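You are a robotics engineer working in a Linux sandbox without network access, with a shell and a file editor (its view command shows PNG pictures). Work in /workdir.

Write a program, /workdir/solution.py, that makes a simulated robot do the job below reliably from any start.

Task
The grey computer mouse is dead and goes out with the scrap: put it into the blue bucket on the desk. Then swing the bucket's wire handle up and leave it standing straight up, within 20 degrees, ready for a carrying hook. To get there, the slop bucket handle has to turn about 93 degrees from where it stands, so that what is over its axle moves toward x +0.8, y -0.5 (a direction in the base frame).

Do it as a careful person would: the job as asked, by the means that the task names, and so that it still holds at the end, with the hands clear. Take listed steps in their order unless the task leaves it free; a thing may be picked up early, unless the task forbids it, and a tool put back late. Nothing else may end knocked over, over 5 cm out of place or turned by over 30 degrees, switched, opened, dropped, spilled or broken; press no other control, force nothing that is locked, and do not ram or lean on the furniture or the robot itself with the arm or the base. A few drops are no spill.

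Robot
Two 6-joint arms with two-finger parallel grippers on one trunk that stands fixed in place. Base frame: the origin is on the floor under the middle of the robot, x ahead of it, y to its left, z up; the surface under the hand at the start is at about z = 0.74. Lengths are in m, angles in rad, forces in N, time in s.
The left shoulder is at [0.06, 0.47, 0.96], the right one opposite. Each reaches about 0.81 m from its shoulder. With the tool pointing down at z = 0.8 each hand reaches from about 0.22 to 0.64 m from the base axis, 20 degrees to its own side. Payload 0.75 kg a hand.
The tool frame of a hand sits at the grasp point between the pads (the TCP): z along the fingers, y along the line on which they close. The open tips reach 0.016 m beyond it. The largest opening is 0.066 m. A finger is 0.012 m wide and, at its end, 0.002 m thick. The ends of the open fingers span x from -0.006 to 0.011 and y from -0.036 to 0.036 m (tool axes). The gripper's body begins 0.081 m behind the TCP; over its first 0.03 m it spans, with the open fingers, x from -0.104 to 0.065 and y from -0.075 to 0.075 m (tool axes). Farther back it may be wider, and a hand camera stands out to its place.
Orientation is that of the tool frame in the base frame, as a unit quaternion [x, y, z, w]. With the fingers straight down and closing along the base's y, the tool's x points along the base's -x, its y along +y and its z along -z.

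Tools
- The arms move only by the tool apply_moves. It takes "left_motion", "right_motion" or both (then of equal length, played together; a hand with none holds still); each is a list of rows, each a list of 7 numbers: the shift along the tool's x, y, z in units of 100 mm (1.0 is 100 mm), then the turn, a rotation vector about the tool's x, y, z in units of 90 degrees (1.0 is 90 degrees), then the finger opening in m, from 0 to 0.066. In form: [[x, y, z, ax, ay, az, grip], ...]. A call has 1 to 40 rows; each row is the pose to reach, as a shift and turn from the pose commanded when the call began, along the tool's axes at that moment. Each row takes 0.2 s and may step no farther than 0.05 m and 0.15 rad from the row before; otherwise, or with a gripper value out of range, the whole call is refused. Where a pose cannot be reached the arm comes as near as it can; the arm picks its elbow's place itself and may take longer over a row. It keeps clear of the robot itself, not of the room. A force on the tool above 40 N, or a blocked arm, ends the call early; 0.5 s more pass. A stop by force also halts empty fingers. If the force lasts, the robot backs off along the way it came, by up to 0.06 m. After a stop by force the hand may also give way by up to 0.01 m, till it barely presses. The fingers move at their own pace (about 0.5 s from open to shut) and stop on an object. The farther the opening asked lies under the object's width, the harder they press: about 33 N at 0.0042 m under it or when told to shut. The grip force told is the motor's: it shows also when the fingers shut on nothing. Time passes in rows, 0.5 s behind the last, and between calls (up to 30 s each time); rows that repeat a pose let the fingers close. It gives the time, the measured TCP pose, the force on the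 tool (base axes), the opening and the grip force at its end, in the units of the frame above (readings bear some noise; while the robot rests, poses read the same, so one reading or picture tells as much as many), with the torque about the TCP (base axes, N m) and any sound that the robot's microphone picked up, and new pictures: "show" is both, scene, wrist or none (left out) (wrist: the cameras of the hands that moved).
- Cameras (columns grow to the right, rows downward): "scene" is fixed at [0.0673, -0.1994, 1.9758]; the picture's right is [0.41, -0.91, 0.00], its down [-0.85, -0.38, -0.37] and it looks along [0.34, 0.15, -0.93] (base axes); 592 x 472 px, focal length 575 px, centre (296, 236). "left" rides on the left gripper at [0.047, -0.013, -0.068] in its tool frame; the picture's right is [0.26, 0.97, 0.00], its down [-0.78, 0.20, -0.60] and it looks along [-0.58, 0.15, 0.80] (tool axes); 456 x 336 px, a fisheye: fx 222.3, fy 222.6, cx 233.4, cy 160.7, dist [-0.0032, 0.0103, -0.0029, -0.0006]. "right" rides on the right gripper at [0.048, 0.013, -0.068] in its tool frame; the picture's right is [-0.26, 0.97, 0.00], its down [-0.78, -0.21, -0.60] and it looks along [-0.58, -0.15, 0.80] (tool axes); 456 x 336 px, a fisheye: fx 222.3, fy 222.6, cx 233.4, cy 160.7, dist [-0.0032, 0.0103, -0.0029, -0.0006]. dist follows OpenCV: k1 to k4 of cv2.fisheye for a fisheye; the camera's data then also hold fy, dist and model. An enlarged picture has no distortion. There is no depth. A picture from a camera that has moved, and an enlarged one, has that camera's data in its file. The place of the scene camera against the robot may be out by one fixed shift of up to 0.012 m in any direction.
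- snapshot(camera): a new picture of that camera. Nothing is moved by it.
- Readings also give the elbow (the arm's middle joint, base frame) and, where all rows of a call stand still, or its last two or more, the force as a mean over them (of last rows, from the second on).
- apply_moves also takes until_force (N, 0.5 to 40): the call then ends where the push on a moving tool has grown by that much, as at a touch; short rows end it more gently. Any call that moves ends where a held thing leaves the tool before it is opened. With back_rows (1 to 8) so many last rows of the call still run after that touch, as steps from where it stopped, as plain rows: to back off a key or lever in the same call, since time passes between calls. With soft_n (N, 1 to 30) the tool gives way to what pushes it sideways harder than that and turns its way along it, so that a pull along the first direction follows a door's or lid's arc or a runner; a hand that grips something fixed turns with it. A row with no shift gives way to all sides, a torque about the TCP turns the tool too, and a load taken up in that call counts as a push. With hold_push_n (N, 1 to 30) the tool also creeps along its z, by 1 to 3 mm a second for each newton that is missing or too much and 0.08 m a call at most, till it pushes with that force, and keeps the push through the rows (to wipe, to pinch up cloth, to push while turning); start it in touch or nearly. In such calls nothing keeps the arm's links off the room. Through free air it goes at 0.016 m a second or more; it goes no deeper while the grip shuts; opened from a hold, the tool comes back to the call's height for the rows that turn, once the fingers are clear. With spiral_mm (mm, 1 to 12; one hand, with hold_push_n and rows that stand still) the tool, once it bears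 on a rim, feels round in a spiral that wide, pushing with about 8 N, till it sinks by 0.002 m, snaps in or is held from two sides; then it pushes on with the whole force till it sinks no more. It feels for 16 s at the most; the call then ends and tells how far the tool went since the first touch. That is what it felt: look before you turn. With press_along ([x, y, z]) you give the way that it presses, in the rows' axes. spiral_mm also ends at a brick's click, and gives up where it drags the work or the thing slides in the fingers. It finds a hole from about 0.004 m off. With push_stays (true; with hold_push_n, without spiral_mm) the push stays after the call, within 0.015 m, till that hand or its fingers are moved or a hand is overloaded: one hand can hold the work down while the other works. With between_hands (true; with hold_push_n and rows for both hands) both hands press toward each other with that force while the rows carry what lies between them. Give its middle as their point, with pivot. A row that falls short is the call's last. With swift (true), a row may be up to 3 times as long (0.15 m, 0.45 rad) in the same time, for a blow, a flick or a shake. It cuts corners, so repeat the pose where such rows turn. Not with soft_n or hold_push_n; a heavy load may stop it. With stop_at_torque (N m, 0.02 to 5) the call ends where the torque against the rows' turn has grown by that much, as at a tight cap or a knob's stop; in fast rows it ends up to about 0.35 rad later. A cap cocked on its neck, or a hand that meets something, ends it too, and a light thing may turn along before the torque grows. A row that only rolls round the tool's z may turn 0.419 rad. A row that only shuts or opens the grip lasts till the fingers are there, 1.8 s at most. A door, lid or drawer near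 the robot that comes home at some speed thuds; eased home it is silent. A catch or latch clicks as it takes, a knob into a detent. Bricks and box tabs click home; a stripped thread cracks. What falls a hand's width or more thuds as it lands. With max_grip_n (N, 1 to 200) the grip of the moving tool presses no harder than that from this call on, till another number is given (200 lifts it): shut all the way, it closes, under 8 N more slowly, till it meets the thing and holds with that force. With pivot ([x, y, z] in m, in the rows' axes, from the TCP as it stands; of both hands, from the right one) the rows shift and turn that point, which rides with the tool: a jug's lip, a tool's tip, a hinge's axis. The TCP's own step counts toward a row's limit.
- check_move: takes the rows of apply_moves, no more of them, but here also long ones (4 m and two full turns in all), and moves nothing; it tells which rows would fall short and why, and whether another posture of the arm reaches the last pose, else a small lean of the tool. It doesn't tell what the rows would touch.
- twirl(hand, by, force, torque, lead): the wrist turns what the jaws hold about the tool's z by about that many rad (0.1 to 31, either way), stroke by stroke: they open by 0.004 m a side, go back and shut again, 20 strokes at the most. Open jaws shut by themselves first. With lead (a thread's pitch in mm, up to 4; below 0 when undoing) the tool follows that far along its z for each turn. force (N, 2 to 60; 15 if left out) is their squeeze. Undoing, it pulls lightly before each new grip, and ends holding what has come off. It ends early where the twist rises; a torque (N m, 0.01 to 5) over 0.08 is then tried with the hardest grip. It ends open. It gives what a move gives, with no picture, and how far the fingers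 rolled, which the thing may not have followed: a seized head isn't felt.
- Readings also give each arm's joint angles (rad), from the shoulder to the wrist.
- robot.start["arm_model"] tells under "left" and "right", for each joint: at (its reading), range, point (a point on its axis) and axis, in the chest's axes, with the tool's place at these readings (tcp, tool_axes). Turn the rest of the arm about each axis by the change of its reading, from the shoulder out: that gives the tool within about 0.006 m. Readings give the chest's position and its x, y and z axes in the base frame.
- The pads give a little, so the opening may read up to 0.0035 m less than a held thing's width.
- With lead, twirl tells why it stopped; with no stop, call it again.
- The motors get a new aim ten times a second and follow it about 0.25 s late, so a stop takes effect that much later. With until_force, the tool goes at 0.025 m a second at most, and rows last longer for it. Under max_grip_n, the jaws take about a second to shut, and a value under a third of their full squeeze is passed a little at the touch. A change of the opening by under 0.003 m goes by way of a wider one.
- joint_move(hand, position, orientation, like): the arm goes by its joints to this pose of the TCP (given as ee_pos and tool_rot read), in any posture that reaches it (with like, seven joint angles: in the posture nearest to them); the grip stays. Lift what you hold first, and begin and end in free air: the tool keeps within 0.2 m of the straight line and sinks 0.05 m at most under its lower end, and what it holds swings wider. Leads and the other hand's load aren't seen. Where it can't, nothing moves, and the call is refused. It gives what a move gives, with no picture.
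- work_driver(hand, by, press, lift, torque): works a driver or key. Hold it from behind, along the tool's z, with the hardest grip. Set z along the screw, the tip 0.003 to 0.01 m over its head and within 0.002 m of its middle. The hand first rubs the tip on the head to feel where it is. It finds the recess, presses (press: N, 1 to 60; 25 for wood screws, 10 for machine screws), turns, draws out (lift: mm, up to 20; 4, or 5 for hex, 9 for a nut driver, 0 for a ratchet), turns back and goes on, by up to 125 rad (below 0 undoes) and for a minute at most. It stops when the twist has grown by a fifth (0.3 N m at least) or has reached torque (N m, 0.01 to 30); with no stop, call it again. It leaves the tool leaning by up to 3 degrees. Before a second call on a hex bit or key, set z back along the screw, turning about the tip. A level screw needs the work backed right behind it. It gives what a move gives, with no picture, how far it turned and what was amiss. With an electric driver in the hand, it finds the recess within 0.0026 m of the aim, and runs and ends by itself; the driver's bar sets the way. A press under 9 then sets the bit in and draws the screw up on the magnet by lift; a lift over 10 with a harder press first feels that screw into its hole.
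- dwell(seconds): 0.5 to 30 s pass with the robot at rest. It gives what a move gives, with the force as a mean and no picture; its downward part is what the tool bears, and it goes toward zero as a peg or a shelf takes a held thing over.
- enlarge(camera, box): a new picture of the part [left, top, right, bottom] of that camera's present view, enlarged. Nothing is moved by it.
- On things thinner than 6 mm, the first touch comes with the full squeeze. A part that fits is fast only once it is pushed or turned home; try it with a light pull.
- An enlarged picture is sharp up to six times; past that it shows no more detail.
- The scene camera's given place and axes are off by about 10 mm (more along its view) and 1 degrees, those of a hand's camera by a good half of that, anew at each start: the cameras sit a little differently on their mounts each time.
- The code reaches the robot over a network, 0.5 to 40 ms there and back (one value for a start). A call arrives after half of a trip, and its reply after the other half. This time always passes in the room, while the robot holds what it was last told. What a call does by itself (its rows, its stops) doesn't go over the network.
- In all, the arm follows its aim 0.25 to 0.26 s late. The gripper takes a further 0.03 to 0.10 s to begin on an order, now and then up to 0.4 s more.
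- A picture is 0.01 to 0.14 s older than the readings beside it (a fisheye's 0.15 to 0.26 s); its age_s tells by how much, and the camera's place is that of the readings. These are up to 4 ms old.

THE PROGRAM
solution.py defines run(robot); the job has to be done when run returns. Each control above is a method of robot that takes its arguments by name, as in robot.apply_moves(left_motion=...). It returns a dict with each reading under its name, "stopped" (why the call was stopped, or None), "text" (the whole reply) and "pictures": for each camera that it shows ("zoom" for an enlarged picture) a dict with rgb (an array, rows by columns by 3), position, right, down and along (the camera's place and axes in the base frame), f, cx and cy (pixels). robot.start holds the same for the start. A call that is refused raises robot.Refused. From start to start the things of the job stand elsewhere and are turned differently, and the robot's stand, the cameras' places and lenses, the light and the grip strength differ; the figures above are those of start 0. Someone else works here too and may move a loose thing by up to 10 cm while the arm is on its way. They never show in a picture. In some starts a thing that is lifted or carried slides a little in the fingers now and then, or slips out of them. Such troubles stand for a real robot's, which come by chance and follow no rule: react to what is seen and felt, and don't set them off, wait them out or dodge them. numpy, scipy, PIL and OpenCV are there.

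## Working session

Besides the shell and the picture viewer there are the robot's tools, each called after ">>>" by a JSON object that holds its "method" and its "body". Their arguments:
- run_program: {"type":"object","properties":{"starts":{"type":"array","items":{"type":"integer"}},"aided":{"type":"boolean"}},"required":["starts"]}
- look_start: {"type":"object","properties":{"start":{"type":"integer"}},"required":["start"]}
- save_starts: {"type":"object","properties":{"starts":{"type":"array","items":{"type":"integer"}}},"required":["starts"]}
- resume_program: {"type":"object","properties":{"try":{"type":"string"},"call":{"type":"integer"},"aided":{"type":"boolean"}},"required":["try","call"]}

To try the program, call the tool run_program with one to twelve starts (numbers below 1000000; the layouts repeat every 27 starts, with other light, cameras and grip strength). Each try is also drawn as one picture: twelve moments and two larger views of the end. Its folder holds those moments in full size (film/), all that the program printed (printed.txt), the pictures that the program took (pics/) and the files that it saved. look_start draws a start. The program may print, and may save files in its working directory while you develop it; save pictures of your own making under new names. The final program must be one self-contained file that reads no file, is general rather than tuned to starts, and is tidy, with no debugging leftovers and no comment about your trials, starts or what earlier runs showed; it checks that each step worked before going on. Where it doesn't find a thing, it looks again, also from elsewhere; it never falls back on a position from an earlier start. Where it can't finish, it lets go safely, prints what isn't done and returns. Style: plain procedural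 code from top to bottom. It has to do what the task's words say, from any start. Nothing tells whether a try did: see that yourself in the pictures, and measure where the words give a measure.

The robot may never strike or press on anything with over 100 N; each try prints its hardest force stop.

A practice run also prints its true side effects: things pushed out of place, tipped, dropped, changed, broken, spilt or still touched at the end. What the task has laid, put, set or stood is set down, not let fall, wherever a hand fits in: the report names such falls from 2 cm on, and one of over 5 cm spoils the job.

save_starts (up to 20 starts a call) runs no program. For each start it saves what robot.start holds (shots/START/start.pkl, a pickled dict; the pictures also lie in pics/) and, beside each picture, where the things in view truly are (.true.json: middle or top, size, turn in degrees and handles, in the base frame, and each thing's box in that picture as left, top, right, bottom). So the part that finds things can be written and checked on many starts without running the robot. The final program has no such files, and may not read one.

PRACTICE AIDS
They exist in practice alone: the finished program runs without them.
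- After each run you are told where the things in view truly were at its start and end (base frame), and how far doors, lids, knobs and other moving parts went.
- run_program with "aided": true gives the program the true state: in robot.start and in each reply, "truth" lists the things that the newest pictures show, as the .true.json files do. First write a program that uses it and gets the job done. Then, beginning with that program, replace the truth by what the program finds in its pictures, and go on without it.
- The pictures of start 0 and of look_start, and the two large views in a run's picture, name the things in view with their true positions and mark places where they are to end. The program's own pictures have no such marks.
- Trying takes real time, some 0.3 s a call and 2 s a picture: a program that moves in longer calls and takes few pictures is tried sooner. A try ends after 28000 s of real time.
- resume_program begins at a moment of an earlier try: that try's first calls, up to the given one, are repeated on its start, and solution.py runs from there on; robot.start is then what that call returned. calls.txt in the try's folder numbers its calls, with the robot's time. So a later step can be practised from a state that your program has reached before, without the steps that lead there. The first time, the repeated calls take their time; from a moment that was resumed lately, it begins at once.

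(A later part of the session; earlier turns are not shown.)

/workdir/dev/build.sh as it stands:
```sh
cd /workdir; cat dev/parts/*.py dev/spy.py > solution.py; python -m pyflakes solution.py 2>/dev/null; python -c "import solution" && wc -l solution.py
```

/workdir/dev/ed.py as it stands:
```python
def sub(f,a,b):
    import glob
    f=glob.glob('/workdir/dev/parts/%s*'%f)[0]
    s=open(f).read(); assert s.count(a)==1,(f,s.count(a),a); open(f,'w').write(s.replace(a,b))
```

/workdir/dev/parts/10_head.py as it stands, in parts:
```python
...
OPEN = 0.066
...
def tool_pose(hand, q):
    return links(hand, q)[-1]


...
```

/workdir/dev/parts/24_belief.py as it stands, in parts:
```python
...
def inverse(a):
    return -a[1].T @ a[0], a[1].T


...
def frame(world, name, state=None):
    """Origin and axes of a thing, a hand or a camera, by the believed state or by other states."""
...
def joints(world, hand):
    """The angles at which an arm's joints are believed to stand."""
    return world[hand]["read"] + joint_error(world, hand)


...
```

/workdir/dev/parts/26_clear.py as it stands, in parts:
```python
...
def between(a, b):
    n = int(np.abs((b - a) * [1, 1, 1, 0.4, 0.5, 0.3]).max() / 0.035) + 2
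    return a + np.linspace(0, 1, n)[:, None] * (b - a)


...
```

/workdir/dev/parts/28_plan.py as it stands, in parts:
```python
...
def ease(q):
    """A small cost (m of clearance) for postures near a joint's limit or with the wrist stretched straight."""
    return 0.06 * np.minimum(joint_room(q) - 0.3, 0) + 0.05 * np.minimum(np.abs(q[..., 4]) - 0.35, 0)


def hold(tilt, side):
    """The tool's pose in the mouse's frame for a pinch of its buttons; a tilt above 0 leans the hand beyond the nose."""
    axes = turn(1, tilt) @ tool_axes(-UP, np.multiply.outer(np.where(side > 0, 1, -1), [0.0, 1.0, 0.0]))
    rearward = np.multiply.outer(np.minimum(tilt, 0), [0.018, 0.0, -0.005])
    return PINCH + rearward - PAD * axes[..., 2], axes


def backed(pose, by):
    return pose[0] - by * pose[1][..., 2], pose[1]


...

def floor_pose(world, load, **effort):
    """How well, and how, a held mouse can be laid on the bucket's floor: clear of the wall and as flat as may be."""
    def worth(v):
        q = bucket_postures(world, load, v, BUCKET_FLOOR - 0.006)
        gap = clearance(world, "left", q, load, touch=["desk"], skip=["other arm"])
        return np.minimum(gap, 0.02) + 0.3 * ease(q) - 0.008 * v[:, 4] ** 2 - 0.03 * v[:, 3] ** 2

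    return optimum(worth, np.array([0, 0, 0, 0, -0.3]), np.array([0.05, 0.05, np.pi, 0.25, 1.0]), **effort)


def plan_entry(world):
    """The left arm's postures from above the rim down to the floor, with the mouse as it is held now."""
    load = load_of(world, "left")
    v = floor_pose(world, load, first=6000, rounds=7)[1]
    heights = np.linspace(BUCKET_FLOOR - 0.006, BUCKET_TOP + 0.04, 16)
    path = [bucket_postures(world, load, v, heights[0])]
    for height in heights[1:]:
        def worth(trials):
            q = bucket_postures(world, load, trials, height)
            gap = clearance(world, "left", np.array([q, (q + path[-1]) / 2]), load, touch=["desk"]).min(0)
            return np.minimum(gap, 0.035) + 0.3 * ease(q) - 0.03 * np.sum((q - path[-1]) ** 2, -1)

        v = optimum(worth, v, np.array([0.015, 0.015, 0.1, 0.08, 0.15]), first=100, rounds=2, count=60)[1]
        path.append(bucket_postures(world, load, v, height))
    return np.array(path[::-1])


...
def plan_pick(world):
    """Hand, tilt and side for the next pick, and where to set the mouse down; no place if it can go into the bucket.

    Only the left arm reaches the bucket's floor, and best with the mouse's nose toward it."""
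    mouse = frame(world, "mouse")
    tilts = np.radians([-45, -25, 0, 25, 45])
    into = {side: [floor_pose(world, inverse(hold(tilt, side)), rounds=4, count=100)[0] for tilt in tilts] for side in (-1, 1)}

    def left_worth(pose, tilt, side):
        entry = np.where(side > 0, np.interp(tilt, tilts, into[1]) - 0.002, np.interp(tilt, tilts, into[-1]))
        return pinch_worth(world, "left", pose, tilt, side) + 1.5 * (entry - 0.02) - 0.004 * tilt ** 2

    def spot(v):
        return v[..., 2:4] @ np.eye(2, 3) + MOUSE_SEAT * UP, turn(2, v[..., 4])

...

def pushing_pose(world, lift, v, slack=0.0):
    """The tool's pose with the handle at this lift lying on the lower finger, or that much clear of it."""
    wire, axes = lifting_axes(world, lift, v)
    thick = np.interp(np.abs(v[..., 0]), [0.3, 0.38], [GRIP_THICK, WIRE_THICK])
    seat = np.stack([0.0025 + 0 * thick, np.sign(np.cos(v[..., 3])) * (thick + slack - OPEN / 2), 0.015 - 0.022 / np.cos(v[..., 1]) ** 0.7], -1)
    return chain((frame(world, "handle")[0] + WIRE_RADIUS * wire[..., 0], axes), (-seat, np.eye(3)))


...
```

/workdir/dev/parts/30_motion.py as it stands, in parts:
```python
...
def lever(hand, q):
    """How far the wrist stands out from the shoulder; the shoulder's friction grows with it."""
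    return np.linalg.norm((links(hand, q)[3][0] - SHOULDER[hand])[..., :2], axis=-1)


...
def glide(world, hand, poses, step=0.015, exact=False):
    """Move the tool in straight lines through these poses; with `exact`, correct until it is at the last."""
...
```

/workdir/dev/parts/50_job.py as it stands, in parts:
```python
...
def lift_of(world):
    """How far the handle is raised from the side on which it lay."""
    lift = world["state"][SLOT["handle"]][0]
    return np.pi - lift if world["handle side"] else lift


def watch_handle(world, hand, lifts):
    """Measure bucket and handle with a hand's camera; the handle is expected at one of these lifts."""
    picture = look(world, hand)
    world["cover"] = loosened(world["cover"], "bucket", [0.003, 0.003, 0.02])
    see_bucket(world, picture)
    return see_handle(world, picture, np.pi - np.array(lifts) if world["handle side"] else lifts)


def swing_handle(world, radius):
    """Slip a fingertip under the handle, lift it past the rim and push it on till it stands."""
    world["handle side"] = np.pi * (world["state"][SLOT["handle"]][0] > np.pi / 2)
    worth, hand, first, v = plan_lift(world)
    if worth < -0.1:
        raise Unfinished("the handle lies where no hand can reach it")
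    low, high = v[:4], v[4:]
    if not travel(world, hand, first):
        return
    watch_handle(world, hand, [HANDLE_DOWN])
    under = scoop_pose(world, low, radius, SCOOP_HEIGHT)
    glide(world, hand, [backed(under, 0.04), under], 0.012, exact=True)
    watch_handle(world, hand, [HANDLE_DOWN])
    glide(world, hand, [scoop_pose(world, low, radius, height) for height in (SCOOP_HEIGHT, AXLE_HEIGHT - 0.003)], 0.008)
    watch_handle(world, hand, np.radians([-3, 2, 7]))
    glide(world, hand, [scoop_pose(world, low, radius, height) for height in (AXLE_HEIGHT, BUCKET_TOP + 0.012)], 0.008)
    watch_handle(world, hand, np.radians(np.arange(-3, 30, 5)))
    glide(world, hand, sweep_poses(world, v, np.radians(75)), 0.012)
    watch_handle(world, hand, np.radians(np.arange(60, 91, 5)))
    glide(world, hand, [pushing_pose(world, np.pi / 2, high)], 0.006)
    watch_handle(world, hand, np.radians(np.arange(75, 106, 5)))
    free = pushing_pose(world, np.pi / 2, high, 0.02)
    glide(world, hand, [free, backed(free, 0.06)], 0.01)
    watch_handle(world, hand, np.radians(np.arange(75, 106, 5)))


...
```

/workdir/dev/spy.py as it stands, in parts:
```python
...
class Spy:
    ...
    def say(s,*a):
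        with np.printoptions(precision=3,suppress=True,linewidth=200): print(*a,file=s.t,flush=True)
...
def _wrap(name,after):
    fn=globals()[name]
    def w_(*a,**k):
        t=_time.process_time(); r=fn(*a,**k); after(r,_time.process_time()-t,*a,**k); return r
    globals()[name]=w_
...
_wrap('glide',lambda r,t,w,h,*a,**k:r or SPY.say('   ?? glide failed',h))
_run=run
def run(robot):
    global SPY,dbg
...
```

View /workdir/dev/m1.png

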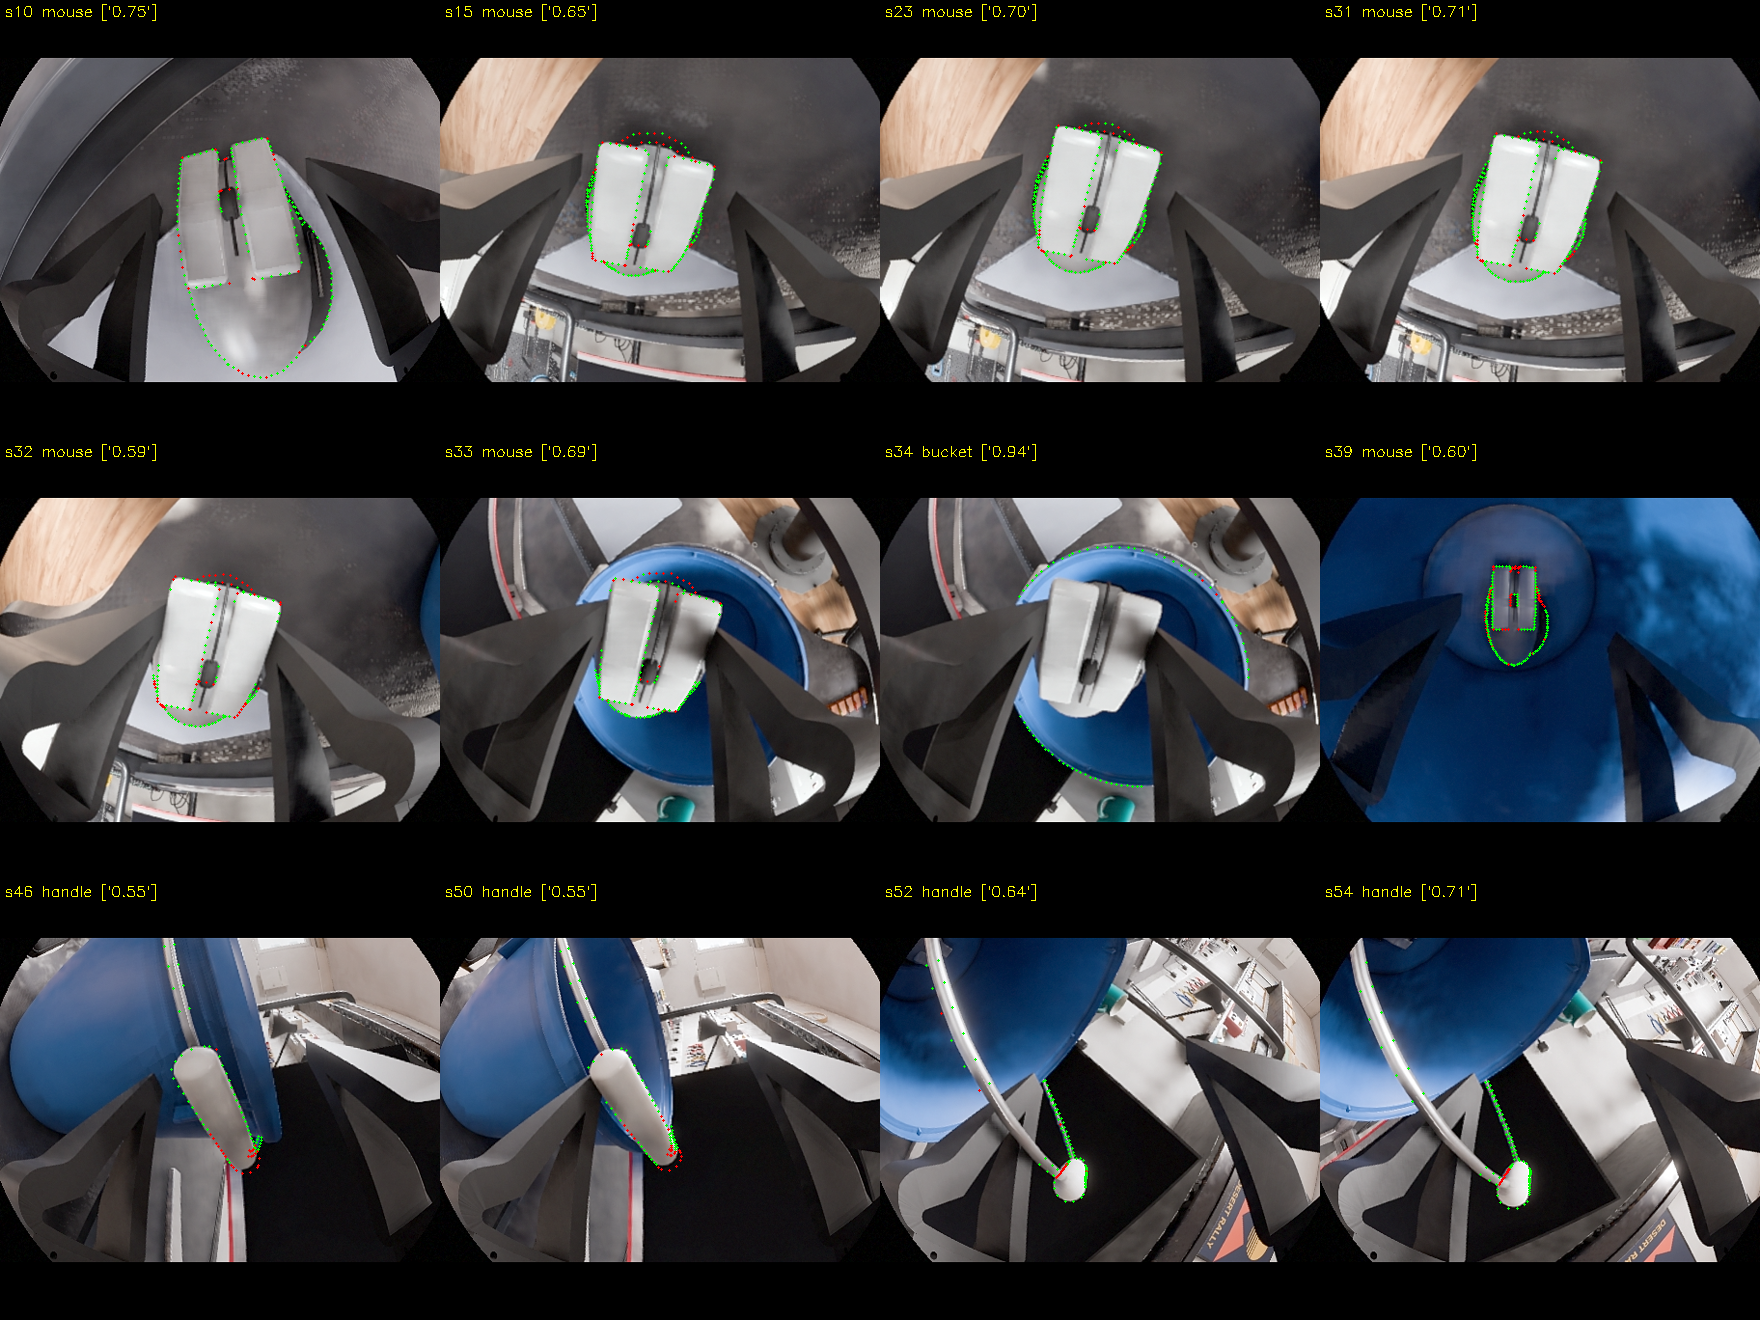

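```bash
cd /workdir && python - <<'E'
exec(open('dev/ed.py').read())
sub('28','''def floor_pose(world, load, **effort):''','''def floor_pose(world, load, inertia, **effort):''')
sub('28','''        return np.minimum(gap, 0.02) + 0.3 * ease(q) - 0.008 * v[:, 4] ** 2 - 0.03 * v[:, 3] ** 2
''','''        rolled = q[:, 5] - joints(world, "left")[5]
        return np.minimum(gap, 0.02) + 0.3 * ease(q) - 0.008 * v[:, 4] ** 2 - 0.03 * v[:, 3] ** 2 - inertia * rolled ** 2
''')
sub('28','floor_pose(world, load, first=6000, rounds=7)','floor_pose(world, load, 0.001, first=6000, rounds=7)')
sub('28','floor_pose(world, inverse(hold(tilt, side)), rounds=4','floor_pose(world, inverse(hold(tilt, side)), 0.0, rounds=4')
sub('50','''    glide(world, hand, [pushing_pose(world, np.pi / 2, high)], 0.006)
    watch_handle(world, hand, np.radians(np.arange(75, 106, 5)))
    free = pushing_pose(world, np.pi / 2, high, 0.02)
    glide(world, hand, [free, backed(free, 0.06)], 0.01)
    watch_handle(world, hand, np.radians(np.arange(75, 106, 5)))
''','''    aim, beyond = np.radians(75), False
    for _ in range(6):
        short = np.pi / 2 - lift_of(world)
        if abs(short) < np.radians(3):
            break
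        aim, beyond = aim + 0.9 * short if beyond == (short < 0) else np.pi / 2, short < 0
        glide(world, hand, [pushing_pose(world, aim, high, beyond)], 0.006)
        watch_handle(world, hand, np.radians(np.arange(70, 121, 5)))
    free = pushing_pose(world, lift_of(world), high, 0.5)
    glide(world, hand, [free, backed(free, 0.06)], 0.01)
''')
sub('28','''def pushing_pose(world, lift, v, slack=0.0):
    """The tool's pose with the handle at this lift lying on the lower finger, or that much clear of it."""''','''def pushing_pose(world, lift, v, across=0.0):
    """The tool's pose with the handle at this lift lying on the lower finger (across 0), the upper one (1) or between."""''')
sub('28','np.sign(np.cos(v[..., 3])) * (thick + slack - OPEN / 2)','np.sign(np.cos(v[..., 3])) * (OPEN - 2 * thick) * (across - 0.5)')
s=open('dev/spy.py').read()
s=s.replace("_run=run\n","""def _drive(r,t,w,h,path,*a):
    e=joints(w,h)-path[-1]; SPY.say('      dq',(e*1000).round().astype(int),'lead',(w[h]['lead']*1000).round().astype(int),'mm',((frame(w,h)[0]-tool_pose(h,path[-1])[0])*1000).round().astype(int),'lev %.2f'%lever(h,path[-1]))
_wrap('drive',_drive)
_run=run
""")
open('dev/spy.py','w').write(s)
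E
bash dev/build.sh
```

```text
1430 solution.py
```

>>> {"method": "run_program", "body": {"starts": [3,6,8,25], "aided": true}}

```text
start 3: the program ran to its end; ended at 214 s after 123 calls; force stops 0; side effects: none; picture: runs/015_start3/film.png
truly, at the start (base frame, m): grey mouse middle [0.54, -0.302, 0.762], turned -118.0 degrees; slop bucket middle [0.465, 0.178, 0.872], turned 154.0 degrees; slop bucket handle middle [0.522, 0.298, 0.978], turned to 93.0 degrees (shut 93.0, open -93.0); grey headphones middle [0.52, -0.585, 1.121], turned -90.0 degrees; computer music button middle [0.376, 0.569, 0.788], slid to -0.0 (shut 0.0, open 0.003); computer backup button middle [0.376, 0.611, 0.788], slid to -0.0 (shut 0.0, open 0.003); blue memory card middle [0.21, 0.51, 0.759], turned -90.0 degrees; memory card rack middle [0.25, 0.51, 0.747], turned -90.0 degrees; computer middle [0.45, 0.61, 0.785], turned -90.0 degrees
truly, at the end (base frame, m): grey mouse middle [0.476, 0.183, 0.763], turned 117.0 degrees; slop bucket middle [0.466, 0.187, 0.872], turned 155.0 degrees; slop bucket handle middle [0.466, 0.187, 1.118], turned to 0.1 degrees (shut 93.0, open -93.0); grey headphones middle [0.52, -0.585, 1.121], turned -90.0 degrees; computer music button middle [0.376, 0.569, 0.788], slid to -0.0 (shut 0.0, open 0.003); computer backup button middle [0.376, 0.611, 0.788], slid to -0.0 (shut 0.0, open 0.003); computer write button middle [0.376, 0.653, 0.788], slid to -0.0 (shut 0.0, open 0.003); memory card rack middle [0.25, 0.51, 0.747], turned -90.0 degrees; computer middle [0.45, 0.61, 0.785], turned -90.0 degrees
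truly, parts that move: slop bucket handle turns from 93 (shut) to -93 (open) degrees: 93 at the start, 0.1 to 93 on the way, 0.1 at the end; computer music button slides from 0 (shut) to 3 (open) mm: -0 at the start, -0 to -0 on the way, -0 at the end; computer backup button slides from 0 (shut) to 3 (open) mm: -0 at the start, -0 to -0 on the way, -0 at the end; computer write button slides from 0 (shut) to 3 (open) mm: -0 at the start, -0 to -0 on the way, -0 at the end; channel one fader slides from 0 (shut) to 55 (open) mm: -0 at the start, -0 to -0 on the way, -0 at the end; microphone turns from 0 (shut) to 80 (open) degrees: 0 at the start, 0 to 0 on the way, 0 at the end
The mouse lies in the bucket and the handle stands upright.

start 6: the program ran to its end; ended at 203 s after 118 calls; force stops 0; side effects: none; picture: runs/015_start6/film.png
truly, at the start (base frame, m): grey mouse middle [0.556, -0.352, 0.762], turned -118.0 degrees; slop bucket middle [0.468, 0.095, 0.872], turned 30.0 degrees; slop bucket handle middle [0.535, -0.02, 0.978], turned to 93.0 degrees (shut 93.0, open -93.0); grey headphones middle [0.52, -0.635, 1.121], turned -90.0 degrees; computer music button middle [0.376, 0.519, 0.788], slid to -0.0 (shut 0.0, open 0.003); computer backup button middle [0.376, 0.561, 0.788], slid to -0.0 (shut 0.0, open 0.003); computer write button middle [0.376, 0.603, 0.788], slid to -0.0 (shut 0.0, open 0.003); blue memory card middle [0.21, 0.46, 0.759], turned -90.0 degrees; memory card rack middle [0.25, 0.46, 0.747], turned -90.0 degrees; computer power button middle [0.376, 0.645, 0.788], slid to -0.0 (shut 0.0, open 0.003); computer middle [0.45, 0.56, 0.785], turned -90.0 degrees
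truly, at the end (base frame, m): grey mouse middle [0.491, 0.101, 0.763], turned 101.0 degrees; slop bucket middle [0.467, 0.095, 0.872], turned 29.0 degrees; slop bucket handle middle [0.469, 0.09, 1.118], turned to 2.5 degrees (shut 93.0, open -93.0); microphone middle [0.396, -0.67, 1.338], turned to 0.0 degrees (shut 0.0, open 80.0); grey headphones middle [0.52, -0.635, 1.121], turned -90.0 degrees; computer middle [0.45, 0.56, 0.785], turned -90.0 degrees
truly, parts that move: slop bucket handle turns from 93 (shut) to -93 (open) degrees: 93 at the start, 2.5 to 93 on the way, 2.5 at the end; computer music button slides from 0 (shut) to 3 (open) mm: -0 at the start, -0 to -0 on the way, -0 at the end; computer backup button slides from 0 (shut) to 3 (open) mm: -0 at the start, -0 to -0 on the way, -0 at the end; computer write button slides from 0 (shut) to 3 (open) mm: -0 at the start, -0 to -0 on the way, -0 at the end; computer power button slides from 0 (shut) to 3 (open) mm: -0 at the start, -0 to -0 on the way, -0 at the end; curved monitor power switch turns from 0 (shut) to 24 (open) degrees: 24 at the start, 24 to 24 on the way, 24 at the end; microphone turns from 0 (shut) to 80 (open) degrees: 0 at the start, 0 to 0 on the way, 0 at the end
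The mouse lies in the bucket and the handle stands upright.

start 8: the program ran to its end; ended at 250 s after 131 calls; force stops 2, the hardest at 40 N; side effects: none; picture: runs/015_start8/film.png
truly, at the start (base frame, m): grey mouse middle [0.553, -0.202, 0.762], turned -118.0 degrees; slop bucket middle [0.483, 0.277, 0.872], turned 81.0 degrees; slop bucket handle middle [0.614, 0.255, 0.978], turned to 93.0 degrees (shut 93.0, open -93.0); microphone middle [0.396, -0.52, 1.338], turned to 0.0 degrees (shut 0.0, open 80.0); grey headphones middle [0.52, -0.485, 1.121], turned -90.0 degrees; white memory card middle [0.29, 0.61, 0.759], turned -90.0 degrees; green memory card middle [0.27, 0.61, 0.759], turned -90.0 degrees; black memory card middle [0.25, 0.61, 0.759], turned -90.0 degrees; computer music button middle [0.376, 0.669, 0.788], slid to -0.0 (shut 0.0, open 0.003); inkjet scanner output flap middle [0.573, -0.302, 1.446], turned to -0.0 degrees (shut 0.0, open 62.0); inkjet scanner power button middle [0.619, -0.407, 1.442], slid to -0.0 (shut 0.0, open 0.003); blue memory card middle [0.21, 0.61, 0.759], turned -90.0 degrees; memory card rack middle [0.25, 0.61, 0.747], turned -90.0 degrees; channel one fader middle [0.492, -0.655, 0.802], slid to -0.0 (shut 0.0, open 0.055); computer backup button middle [0.376, 0.711, 0.788], slid to -0.0 (shut 0.0, open 0.003)
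truly, at the end (base frame, m): grey mouse middle [0.498, 0.268, 0.763], turned 109.0 degrees; slop bucket middle [0.484, 0.267, 0.872], turned 84.0 degrees; slop bucket handle middle [0.616, 0.253, 0.978], turned to 93.0 degrees (shut 93.0, open -93.0); microphone middle [0.392, -0.522, 1.338], turned to 3.9 degrees (shut 0.0, open 80.0); grey headphones middle [0.52, -0.485, 1.121], turned -90.0 degrees; white memory card middle [0.29, 0.61, 0.759], turned -90.0 degrees; green memory card middle [0.27, 0.61, 0.759], turned -90.0 degrees; black memory card middle [0.25, 0.61, 0.759], turned -90.0 degrees; memory card rack middle [0.25, 0.61, 0.747], turned -90.0 degrees; channel one fader middle [0.492, -0.655, 0.802], slid to -0.0 (shut 0.0, open 0.055)
truly, parts that move: slop bucket handle turns from 93 (shut) to -93 (open) degrees: 93 at the start, 88.6 to 93 on the way, 93 at the end; microphone turns from 0 (shut) to 80 (open) degrees: 0 at the start, 0 to 3.9 on the way, 3.9 at the end; computer music button slides from 0 (shut) to 3 (open) mm: -0 at the start, -0 to -0 on the way, -0 at the end; inkjet scanner output flap turns from 0 (shut) to 62 (open) degrees: -0 at the start, -0 to -0 on the way, -0 at the end; inkjet scanner power button slides from 0 (shut) to 3 (open) mm: -0 at the start, -0 to -0 on the way, -0 at the end; channel one fader slides from 0 (shut) to 55 (open) mm: -0 at the start, -0 to -0 on the way, -0 at the end; computer backup button slides from 0 (shut) to 3 (open) mm: -0 at the start, -0 to -0 on the way, -0 at the end; computer write button slides from 0 (shut) to 3 (open) mm: -0 at the start, -0 to -0 on the way, -0 at the end
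Not done: stand the handle up (the handle would not stay up).

start 25: the program ran to its end; ended at 112 s after 63 calls; force stops 0; side effects: mouse on the floor; picture: runs/015_start25/film.png
truly, at the start (base frame, m): grey mouse middle [0.479, -0.402, 0.762], turned -118.0 degrees; slop bucket middle [0.459, 0.029, 0.872], turned -88.0 degrees; slop bucket handle middle [0.326, 0.025, 0.978], turned to 93.0 degrees (shut 93.0, open -93.0); grey headphones middle [0.52, -0.685, 1.121], turned -90.0 degrees; computer music button middle [0.376, 0.469, 0.788], slid to -0.0 (shut 0.0, open 0.003); computer backup button middle [0.376, 0.511, 0.788], slid to -0.0 (shut 0.0, open 0.003); computer write button middle [0.376, 0.553, 0.788], slid to -0.0 (shut 0.0, open 0.003); inkjet scanner output flap middle [0.573, -0.502, 1.446], turned to -0.0 degrees (shut 0.0, open 62.0); black memory card middle [0.25, 0.41, 0.759], turned -90.0 degrees; red memory card middle [0.23, 0.41, 0.759], turned -90.0 degrees; blue memory card middle [0.21, 0.41, 0.759], turned -90.0 degrees; computer middle [0.45, 0.51, 0.785], turned -90.0 degrees; memory card rack middle [0.25, 0.41, 0.747], turned -90.0 degrees
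truly, at the end (base frame, m): grey mouse middle [0.237, -0.159, 0.041], turned 31.0 degrees; slop bucket middle [0.453, 0.112, 0.872], turned -77.0 degrees; slop bucket handle middle [0.324, 0.081, 0.978], turned to 93.0 degrees (shut 93.0, open -93.0); microphone middle [0.396, -0.72, 1.338], turned to 0.0 degrees (shut 0.0, open 80.0); grey headphones middle [0.52, -0.685, 1.121], turned -90.0 degrees; computer backup button middle [0.376, 0.511, 0.788], slid to -0.0 (shut 0.0, open 0.003); computer music button middle [0.376, 0.469, 0.788], slid to -0.0 (shut 0.0, open 0.003); red memory card middle [0.23, 0.41, 0.759], turned -90.0 degrees; blue memory card middle [0.21, 0.41, 0.759], turned -90.0 degrees; black memory card middle [0.25, 0.41, 0.759], turned -90.0 degrees; memory card rack middle [0.25, 0.41, 0.747], turned -90.0 degrees; computer middle [0.45, 0.51, 0.785], turned -90.0 degrees
truly, parts that move: slop bucket handle turns from 93 (shut) to -93 (open) degrees: 93 at the start, 93 to 93 on the way, 93 at the end; computer music button slides from 0 (shut) to 3 (open) mm: -0 at the start, -0 to -0 on the way, -0 at the end; computer backup button slides from 0 (shut) to 3 (open) mm: -0 at the start, -0 to -0 on the way, -0 at the end; computer write button slides from 0 (shut) to 3 (open) mm: -0 at the start, -0 to -0 on the way, -0 at the end; inkjet scanner output flap turns from 0 (shut) to 62 (open) degrees: -0 at the start, -0 to -0 on the way, -0 at the end; channel one fader slides from 0 (shut) to 55 (open) mm: -0 at the start, -0 to -0 on the way, -0 at the end; microphone turns from 0 (shut) to 80 (open) degrees: 0 at the start, 0 to 0 on the way, 0 at the end
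Not done: put the mouse into the bucket and stand the handle up (the mouse is not to be seen).
```

```bash
cd /workdir; grep -v "  dq" runs/015_start25/trace.txt | cut -c1-200 | tail -n +8; echo; grep -v "  dq" runs/015_start8/trace.txt | cut -c1-230 | grep -n -A40 "plan_lift" | head -70; grep -E '!!|\?\?' runs/015_start{3,6,8}/trace.txt | cut -c1-300
```

```text
   plan_pick 0.003 right tilt -24 side -0.5 [ 0.366 -0.207  0.741] 1.6s
#13 22.7 pick>travel  r 34 [ 0.483 -0.418  0.847] F [2 0 6] w 0.0661 
   s7 right right ok [0.84, 0.84, 0.84, 0.84, 'n178/272'] [ 0.003  0.003 -0.004 -0.005  0.005  0.005] 0.4s
   s8 right mouse ok [0.61, 0.24, 0.16, 0.07, 'n188/188'] [ 0.478 -0.41   0.761 -0.484  0.002] err [-0.001 -0.008 -0.001  0.004  0.002] 0.4s
#16 26.9 pick>glide  r 9 [ 0.497 -0.407  0.807] F [-12  -2   6] w 0.0661 
   s9 right mouse ok [0.62, 0.24, 0.22, 0.0, 'n178/178'] [ 0.48  -0.408  0.761 -0.485  0.002] err [ 0.001 -0.006 -0.001  0.004  0.002] 0.4s
#19 30.1 pick>glide  r 6 [ 0.511 -0.413  0.776] F [-11  -1   7] w 0.0661 
#20 31.4 pick>glide  r 4 [ 0.511 -0.413  0.775] F [-2  0  2] w 0.0661 
#21 32.8 pick>glide  r 4 [ 0.51  -0.412  0.774] F [-2 -1  4] w 0.0661 
   s10 right mouse ok [0.62, 0.62, 0.22, 0.09, 'n171/171'] [ 0.479 -0.407  0.761 -0.484  0.001] err [ 0.    -0.005 -0.001  0.004  0.001] 0.4s
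#24 35.8 pick>fingers  r 4 [ 0.51  -0.411  0.774] F [0 2 6] w 0.0412 
#25 37.6 pick>glide  r 6 [ 0.506 -0.41   0.802] F [ 12   2 -10] w 0.0412 
#26 46.0 set_down>travel  r 39 [ 0.345 -0.183  0.812] F [3 1 2] w 0.0412 
#27 48.1 set_down>glide  r 8 [ 0.345 -0.18   0.773] F [ 2 -1 14] w 0.0412 
#28 50.5 set_down>fingers  r 4 [ 0.345 -0.181  0.773] F [-1 -2  0] w 0.066 
#29 52.9 set_down>back_off>glide  r 9 [ 0.369 -0.205  0.848] F [-3  0 -9] w 0.066 
   s11 right mouse ok [0.54, 0.54, 0.16, 0.11, 'n213/213'] [ 0.373 -0.204  0.761  2.367  0.007] err [ 0.001 -0.002 -0.001 -0.006  0.007] 0.4s
   plan_pick 0.016 left tilt 44 side -0.6 [0.491 0.215 0.741] 2.0s
#32 61.0 park>travel  r 21 [ 0.225 -0.54   1.144] F [ 8 -1  7] w 0.066 
#33 70.0 pick>travel  l 40 [ 0.268 -0.159  0.906] F [ 0 -5  5] w 0.0659 
#34 71.7 pick>travel  l 6 [ 0.302 -0.133  0.821] F [ 2 -5  3] w 0.0659 
   s12 left left ok [0.74, 0.74, 0.74, 0.74, 'n178/272'] [ 0.001  0.002  0.005 -0.006 -0.    -0.005] 0.4s
   s13 left mouse ok [0.48, 0.47, 0.47, 0.12, 'n219/219'] [ 0.371 -0.2    0.761  2.36   0.01 ] err [-0.001  0.002 -0.001 -0.013  0.01 ] 0.4s
#37 75.7 pick>glide  l 8 [ 0.321 -0.151  0.789] F [-6 23  6] w 0.0659 
#38 77.1 pick>glide  l 4 [ 0.32  -0.153  0.791] F [ 1 -1 -8] w 0.0659 
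#39 78.4 pick>glide  l 4 [ 0.32  -0.155  0.794] F [  3 -14  -8] w 0.0659 
   s14 left mouse ok [0.44, 0.43, 0.43, 0.18, 'n196/196'] [ 0.371 -0.199  0.761  2.36   0.01 ] err [-0.001  0.003 -0.001 -0.013  0.01 ] 0.4s
#42 81.7 pick>glide  l 6 [ 0.339 -0.169  0.764] F [-8 27  8] w 0.0659 
#43 83.0 pick>glide  l 4 [ 0.339 -0.171  0.769] F [  4 -11  -9] w 0.0659 
#44 84.3 pick>glide  l 4 [ 0.338 -0.173  0.771] F [  5 -14 -10] w 0.0659 
   s15 left mouse ok [0.46, 0.19, 0.19, 0.19, 'n175/175'] [ 0.371 -0.199  0.761  2.361  0.011] err [-0.001  0.003 -0.001 -0.012  0.011] 0.4s
#47 87.3 pick>fingers  l 4 [ 0.338 -0.172  0.772] F [  7 -21  -3] w 0.0417 
#48 88.9 pick>glide  l 5 [ 0.332 -0.165  0.79 ] F [  9 -30 -11] w 0.0417 
#49 91.7 set_down>travel  l 40 [ 0.247 -0.157  0.929] F [-4 18  2] w 0.0004 !! heard: thud | stopped in row 10 (left hand): the held thing left the tool; the commanded pose is now the measured one
   ?? travel failed left [-0.707  0.423  2.18   2.023  0.37  -2.416]
#50 93.4 holding>fingers  l 4 [ 0.247 -0.158  0.929] F [-2 20  1] w 0.0658 
   s16 scene bucket ok [0.67, 0.66, 0.07, 'n119/119'] [ 0.454  0.109 -3.101] err [ 0.001 -0.003 -0.186] 0.1s
#53 103.1 survey>park>travel  l 39 [0.223 0.558 1.134] F [8 4 9] w 0.0658 
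   s17 scene bucket ok [0.73, 0.73, 0.73, 0.73, 'n119/119'] [ 0.454  0.109 -3.101] err [ 0.001 -0.003 -0.186] 0.2s
   s18 scene handle ok [0.77, 'n93/124'] [-0.07] err [-0.018] 0.0s
   s20 scene mouse ?? MISS [0.22, 0.21, 0.2, 0.14, 'n233/233'] [ 0.453 -0.71   0.761 -0.066  0.001] err [ 0.216 -0.551  0.72  -2.178 -0.54 ] 0.4s
   s21 scene mouse ?? MISS [0.2, 0.2, 0.19, 0.14, 'n236/236'] [ 0.453 -0.71   0.761 -0.082  0.001] err [ 0.216 -0.551  0.72  -2.193 -0.54 ] 0.4s
   s22 scene mouse ?? MISS [0.19, 0.15, 0.13, 0.0, 'n104/226'] [ 0.202 -0.228  0.761  1.448  0.002] err [-0.035 -0.069  0.72  -0.664 -0.539] 0.3s

54:   plan_lift -0.010 left [ 0.403  0.596  1.638 -1.507  1.639 -2.57 ] [ 66  51   0   5  35  27 -38   9] 1.1s
55-#63 123.8 swing_handle>travel  l 38 [0.537 0.459 0.982] F [-9 -4  4] w 0.0664 
56-   s23 left bucket ok [0.72, 0.7, 0.45, 0.43, 'n98/148'] [ 0.478  0.273 -0.169] err [-0.005 -0.004 -0.012] 0.2s
57-   s24 left handle ok [0.67, 'n70/124'] [-0.069] err [-0.016] 0.0s
58-#66 127.2 swing_handle>glide  l 8 [0.554 0.404 0.986] F [1 2 3] w 0.0664 
59-   s25 left bucket ok [0.63, 0.6, 0.54, 0.27, 'n86/143'] [ 0.479  0.272 -0.172] err [-0.004 -0.005 -0.015] 0.1s
60-   s26 left handle ok [0.7, 'n73/124'] [-0.069] err [-0.017] 0.0s
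61-#69 130.3 swing_handle>glide  l 7 [0.554 0.403 1.013] F [  2   1 -10] w 0.0664 
62-   s27 left bucket ok [0.55, 0.53, 0.51, 0.49, 'n75/142'] [ 0.478  0.276 -0.18 ] err [-0.005 -0.001 -0.023] 0.1s
63-   s28 left handle ok [0.48, 0.47, 0.25, 'n62/124'] [0.001] err [-0.023] 0.1s
64-#72 133.8 swing_handle>glide  l 8 [0.555 0.407 1.051] F [ 1 -1 -8] w 0.0664 
65-   s29 left bucket ok [0.71, 0.67, 0.65, 0.63, 'n106/186'] [ 0.478  0.275 -0.184] err [-0.004 -0.003 -0.045] 0.2s
66-   s30 left handle ok [0.49, 0.38, 0.38, 0.22, 'n58/124'] [-0.066] err [-0.013] 0.1s
67-#75 142.0 swing_handle>glide  l 32 [0.494 0.332 1.094] F [17  2  3] w 0.0664 
68-   s31 left bucket ok [0.95, 0.94, 0.93, 0.92, 'n80/117'] [ 0.48   0.272 -0.187] err [-0.002 -0.004 -0.029] 0.1s
69-   s32 left handle ?? MISS [0.26, 0.23, 0.23, 0.17, 'n96/124'] [-0.066] err [-0.013] 0.1s
70-#78 150.0 swing_handle>glide  l 40 [0.415 0.343 1.066] F [-5  2 -2] w 0.0645 !! stops so far: 1, the hardest at 40 N | stopped in row 31 (left hand): the force on the tool passed its limit at 40 N (the readings are from after the 
71-   ?? glide failed left
72-   s33 left bucket ok [0.91, 0.91, 0.87, 0.84, 'n100/178'] [ 0.485  0.27  -0.181] err [ 0.001 -0.004 -0.024] 0.1s
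73-   s34 left handle ?? MISS [0.23, 0.23, 0.19, 0.17, 'n108/124'] [-0.066] err [-0.013] 0.1s
74-   ?? glide failed left
75-   s35 left bucket ok [0.91, 0.91, 0.88, 0.86, 'n100/177'] [ 0.486  0.269 -0.176] err [ 0.002 -0.005 -0.018] 0.2s
76-   s36 left handle ?? MISS [0.27, 0.22, 0.18, 0.14, 'n110/124'] [-0.066] err [-0.013] 0.2s
77-   ?? glide failed left
78-   s37 left bucket ok [0.92, 0.92, 0.88, 0.85, 'n100/178'] [ 0.486  0.269 -0.17 ] err [ 0.002 -0.005 -0.013] 0.1s
79-   s38 left handle ?? MISS [0.22, 0.22, 0.18, 0.16, 'n110/124'] [-0.065] err [-0.013] 0.1s
80-#85 162.5 swing_handle>glide  l 40 [0.538 0.322 1.075] F [-17   0  -7] w 0.0651 !! stops so far: 1, the hardest at 40 N
81-#86 163.9 swing_handle>glide  l 4 [0.544 0.322 1.075] F [-21   0  -8] w 0.0651 !! stops so far: 1, the hardest at 40 N
82-   s39 left bucket ok [0.92, 0.92, 0.9, 0.34, 'n82/117'] [ 0.484  0.269 -0.172] err [ 0.    -0.004 -0.015] 0.2s
83-   s40 left handle ?? MISS [0.21, 0.21, 0.19, 0.15, 'n102/124'] [-0.066] err [-0.013] 0.1s
84-#89 173.7 swing_handle>glide  l 40 [0.408 0.338 1.059] F [ 4 -1 20] w 0.0641 !! stops so far: 1, the hardest at 40 N
85-#90 175.3 swing_handle>glide  l 5 [0.398 0.34  1.058] F [ 1  2 21] w 0.0639 !! stops so far: 1, the hardest at 40 N
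86-   s41 left bucket ok [0.85, 0.84, 0.82, 0.81, 'n107/181'] [ 0.487  0.269 -0.17 ] err [ 0.003 -0.004 -0.012] 0.2s
87-   s42 left handle ?? MISS [0.23, 0.2, 0.1, 0.08, 'n102/124'] [-0.066] err [-0.013] 0.2s
88-   ?? glide failed left
89-   s43 left bucket ok [0.87, 0.86, 0.84, 0.83, 'n108/181'] [ 0.488  0.269 -0.163] err [ 0.004 -0.004 -0.006] 0.2s
90-   s44 left handle ?? MISS [0.24, 0.11, 0.11, 0.09, 'n102/124'] [-0.065] err [-0.013] 0.2s
91-   ?? glide failed left
92-   s45 scene bucket ok [0.71, 0.69, 0.12, 'n152/164'] [ 0.486  0.269 -0.16 ] err [ 0.002 -0.004 -0.003] 0.1s
93-#97 184.9 survey>park>travel  l 26 [0.212 0.559 1.144] F [ 3  0 -8] w 0.0652 !! stops so far: 1, the hardest at 40 N
94-   s46 scene bucket ok [0.82, 0.81, 0.81, 0.81, 'n164/164'] [ 0.485  0.269 -0.165] err [ 0.001 -0.004 -0.008] 0.2s
--
96:   plan_lift -0.007 left [ 0.381  0.586  1.618 -1.495  1.603 -2.568] [ 66  51  -2   4  35  32 -31  10] 1.1s
97-#100 195.8 swing_handle>travel  l 37 [0.54  0.446 0.988] F [-15  -5   3] w 0.0652 !! stops so far: 1, the hardest at 40 N
98-   s48 left bucket ok [0.71, 0.69, 0.67, 0.61, 'n100/147'] [ 0.484  0.27  -0.15 ] err [ 0.    -0.003  0.007] 0.2s
99-   s49 left handle ok [0.56, 'n72/124'] [-0.073] err [-0.021] 0.0s
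100-#103 199.0 swing_handle>glide  l 7 [0.555 0.401 0.988] F [-12  -3   3] w 0.0652 !! stops so far: 1, the hardest at 40 N
101-   s50 left bucket ok [0.63, 0.59, 0.55, 0.53, 'n88/143'] [ 0.485  0.269 -0.153] err [ 0.001 -0.004  0.004] 0.1s
102-   s51 left handle ok [0.53, 'n76/124'] [-0.073] err [-0.02] 0.0s
103-#106 202.1 swing_handle>glide  l 7 [0.555 0.399 1.013] F [  2   1 -11] w 0.0656 !! stops so far: 1, the hardest at 40 N
104-   s52 left bucket ok [0.63, 0.61, 0.59, 0.57, 'n126/189'] [ 0.484  0.272 -0.153] err [-0.    -0.001 -0.013] 0.2s
105-   s53 left handle ok [0.51, 0.51, 0.33, 'n62/124'] [-0.003] err [-0.019] 0.1s
106-#109 205.6 swing_handle>glide  l 8 [0.555 0.402 1.047] F [ 0 -1 -9] w 0.0653 !! stops so far: 1, the hardest at 40 N
107-   s54 left bucket ok [0.76, 0.75, 0.71, 0.68, 'n112/186'] [ 0.483  0.27  -0.164] err [ 0.001 -0.004 -0.025] 0.2s
108-   s55 left handle ok [0.46, 0.37, 0.37, 0.23, 'n57/124'] [-0.066] err [-0.013] 0.1s
109-#112 213.4 swing_handle>glide  l 30 [0.495 0.324 1.093] F [17  2  2] w 0.0653 !! stops so far: 1, the hardest at 40 N
110-   s56 left bucket ok [0.94, 0.93, 0.93, 0.91, 'n76/117'] [ 0.483  0.27  -0.165] err [ 0.001 -0.004 -0.025] 0.1s
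111-   s57 left handle ?? MISS [0.2, 0.2, 0.17, 0.15, 'n75/124'] [-0.065] err [-0.013] 0.1s
112-#115 221.8 swing_handle>glide  l 40 [0.41  0.339 1.061] F [-4  3  0] w 0.0651 !! stops so far: 2, the hardest at 40 N | stopped in row 33 (left hand): the force on the tool passed its limit at 40 N (the readings are from after the
113-   ?? glide failed left
114-   s58 left bucket ok [0.92, 0.9, 0.9, 0.87, 'n99/178'] [ 0.486  0.269 -0.163] err [ 0.002 -0.002 -0.024] 0.1s
115-   s59 left handle ?? MISS [0.24, 0.24, 0.23, 0.2, 'n98/124'] [-0.065] err [-0.013] 0.1s
116-   ?? glide failed left
117-   s60 left bucket ok [0.88, 0.86, 0.86, 0.83, 'n97/178'] [ 0.487  0.268 -0.157] err [ 0.003 -0.003 -0.018] 0.1s
118-   s61 left handle ?? MISS [0.26, 0.23, 0.23, 0.18, 'n96/124'] [-0.065] err [-0.013] 0.1s
119-   ?? glide failed left
120-   s62 left bucket ok [0.91, 0.89, 0.89, 0.85, 'n97/177'] [ 0.487  0.268 -0.151] err [ 0.003 -0.003 -0.011] 0.1s
121-   s63 left handle ?? MISS [0.24, 0.23, 0.21, 0.17, 'n100/124'] [-0.065] err [-0.013] 0.1s
122-#122 234.4 swing_handle>glide  l 40 [0.533 0.32  1.077] F [-20   0  -6] w 0.0658 !! stops so far: 2, the hardest at 40 N
123-#123 235.9 swing_handle>glide  l 5 [0.543 0.32  1.078] F [-20   0  -7] w 0.0658 !! stops so far: 2, the hardest at 40 N
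runs/015_start3/trace.txt:#50 90.8 lay_in_bucket>travel  l 18 [ 0.345 -0.075  0.977] F [0 1 4] w 0.0 !! stopped in row 9 (left hand): the held thing left the tool; the commanded pose is now the measured one
runs/015_start3/trace.txt:   ?? travel failed left [-0.777  0.23   1.256  0.019  1.246 -0.686]
runs/015_start3/trace.txt:   s38 left bucket ?? MISS [0.26, 0.25, 0.13, 0.12, 'n75/184'] [0.461 0.182 1.134] err [-0.005 -0.005 -0.001] 0.1s
runs/015_start3/trace.txt:#119 208.9 survey>park>travel  l 40 [0.483 0.496 1.454] F [13 -2  5] w 0.0661 !! left hand out of reach, approached as far as the arm can: row 25 (row 25: the arm can't take that pose from this posture; short by 0.016 m and 0.087 rad)
runs/015_start6/trace.txt:#24 36.9 set_down>travel  r 40 [ 0.52  -0.333  0.82 ] F [3 4 1] w 0.0001 !! stopped in row 9 (right hand): the held thing left the tool; the commanded pose is now the measured one
runs/015_start6/trace.txt:   ?? travel failed right [0.512 0.709 1.59  0.836 1.242 0.869]
runs/015_start8/trace.txt:   s32 left handle ?? MISS [0.26, 0.23, 0.23, 0.17, 'n96/124'] [-0.066] err [-0.013] 0.1s
runs/015_start8/trace.txt:#78 150.0 swing_handle>glide  l 40 [0.415 0.343 1.066] F [-5  2 -2] w 0.0645 !! stops so far: 1, the hardest at 40 N | stopped in row 31 (left hand): the force on the tool passed its limit at 40 N (the readings are from after the stop); the commanded pose is now the measure
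runs/015_start8/trace.txt:   ?? glide failed left
runs/015_start8/trace.txt:   s34 left handle ?? MISS [0.23, 0.23, 0.19, 0.17, 'n108/124'] [-0.066] err [-0.013] 0.1s
runs/015_start8/trace.txt:   ?? glide failed left
runs/015_start8/trace.txt:   s36 left handle ?? MISS [0.27, 0.22, 0.18, 0.14, 'n110/124'] [-0.066] err [-0.013] 0.2s
runs/015_start8/trace.txt:   ?? glide failed left
runs/015_start8/trace.txt:   s38 left handle ?? MISS [0.22, 0.22, 0.18, 0.16, 'n110/124'] [-0.065] err [-0.013] 0.1s
runs/015_start8/trace.txt:#85 162.5 swing_handle>glide  l 40 [0.538 0.322 1.075] F [-17   0  -7] w 0.0651 !! stops so far: 1, the hardest at 40 N
runs/015_start8/trace.txt:#86 163.9 swing_handle>glide  l 4 [0.544 0.322 1.075] F [-21   0  -8] w 0.0651 !! stops so far: 1, the hardest at 40 N
runs/015_start8/trace.txt:   s40 left handle ?? MISS [0.21, 0.21, 0.19, 0.15, 'n102/124'] [-0.066] err [-0.013] 0.1s
runs/015_start8/trace.txt:#89 173.7 swing_handle>glide  l 40 [0.408 0.338 1.059] F [ 4 -1 20] w 0.0641 !! stops so far: 1, the hardest at 40 N
runs/015_start8/trace.txt:#90 175.3 swing_handle>glide  l 5 [0.398 0.34  1.058] F [ 1  2 21] w 0.0639 !! stops so far: 1, the hardest at 40 N
runs/015_start8/trace.txt:   s42 left handle ?? MISS [0.23, 0.2, 0.1, 0.08, 'n102/124'] [-0.066] err [-0.013] 0.2s
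runs/015_start8/trace.txt:   ?? glide failed left
runs/015_start8/trace.txt:   s44 left handle ?? MISS [0.24, 0.11, 0.11, 0.09, 'n102/124'] [-0.065] err [-0.013] 0.2s
runs/015_start8/trace.txt:   ?? glide failed left
runs/015_start8/trace.txt:#97 184.9 survey>park>travel  l 26 [0.212 0.559 1.144] F [ 3  0 -8] w 0.0652 !! stops so far: 1, the hardest at 40 N
runs/015_start8/trace.txt:#100 195.8 swing_handle>travel  l 37 [0.54  0.446 0.988] F [-15  -5   3] w 0.0652 !! stops so far: 1, the hardest at 40 N
runs/015_start8/trace.txt:#103 199.0 swing_handle>glide  l 7 [0.555 0.401 0.988] F [-12  -3   3] w 0.0652 !! stops so far: 1, the hardest at 40 N
runs/015_start8/trace.txt:#106 202.1 swing_handle>glide  l 7 [0.555 0.399 1.013] F [  2   1 -11] w 0.0656 !! stops so far: 1, the hardest at 40 N
runs/015_start8/trace.txt:#109 205.6 swing_handle>glide  l 8 [0.555 0.402 1.047] F [ 0 -1 -9] w 0.0653 !! stops so far: 1, the hardest at 40 N
runs/015_start8/trace.txt:#112 213.4 swing_handle>glide  l 30 [0.495 0.324 1.093] F [17  2  2] w 0.0653 !! stops so far: 1, the hardest at 40 N
runs/015_start8/trace.txt:   s57 left handle ?? MISS [0.2, 0.2, 0.17, 0.15, 'n75/124'] [-0.065] err [-0.013] 0.1s
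runs/015_start8/trace.txt:#115 221.8 swing_handle>glide  l 40 [0.41  0.339 1.061] F [-4  3  0] w 0.0651 !! stops so far: 2, the hardest at 40 N | stopped in row 33 (left hand): the force on the tool passed its limit at 40 N (the readings are from after the stop); the commanded pose is now the measur
runs/015_start8/trace.txt:   ?? glide failed left
runs/015_start8/trace.txt:   s59 left handle ?? MISS [0.24, 0.24, 0.23, 0.2, 'n98/124'] [-0.065] err [-0.013] 0.1s
runs/015_start8/trace.txt:   ?? glide failed left
runs/015_start8/trace.txt:   s61 left handle ?? MISS [0.26, 0.23, 0.23, 0.18, 'n96/124'] [-0.065] err [-0.013] 0.1s
runs/015_start8/trace.txt:   ?? glide failed left
runs/015_start8/trace.txt:   s63 left handle ?? MISS [0.24, 0.23, 0.21, 0.17, 'n100/124'] [-0.065] err [-0.013] 0.1s
runs/015_start8/trace.txt:#122 234.4 swing_handle>glide  l 40 [0.533 0.32  1.077] F [-20   0  -6] w 0.0658 !! stops so far: 2, the hardest at 40 N
runs/015_start8/trace.txt:#123 235.9 swing_handle>glide  l 5 [0.543 0.32  1.078] F [-20   0  -7] w 0.0658 !! stops so far: 2, the hardest at 40 N
runs/015_start8/trace.txt:   s65 left handle ?? MISS [0.27, 0.27, 0.19, 0.14, 'n99/124'] [-0.065] err [-0.013] 0.1s
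runs/015_start8/trace.txt:#126 245.8 swing_handle>glide  l 40 [0.403 0.333 1.053] F [ 1  0 10] w 0.0659 !! stops so far: 2, the hardest at 40 N
runs/015_start8/trace.txt:#127 247.3 swing_handle>glide  l 5 [0.392 0.335 1.051] F [-2  4 11] w 0.0658 !! stops so far: 2, the hardest at 40 N
runs/015_start8/trace.txt:   s67 left handle ?? MISS [0.27, 0.1, 0.09, 0.09, 'n83/124'] [-0.065] err [-0.013] 0.1s
runs/015_start8/trace.txt:   ?? glide failed left
runs/015_start8/trace.txt:   s69 left handle ?? MISS [0.24, 0.12, 0.11, 0.09, 'n84/124'] [-0.065] err [-0.012] 0.1s
runs/015_start8/trace.txt:   ?? glide failed left
```

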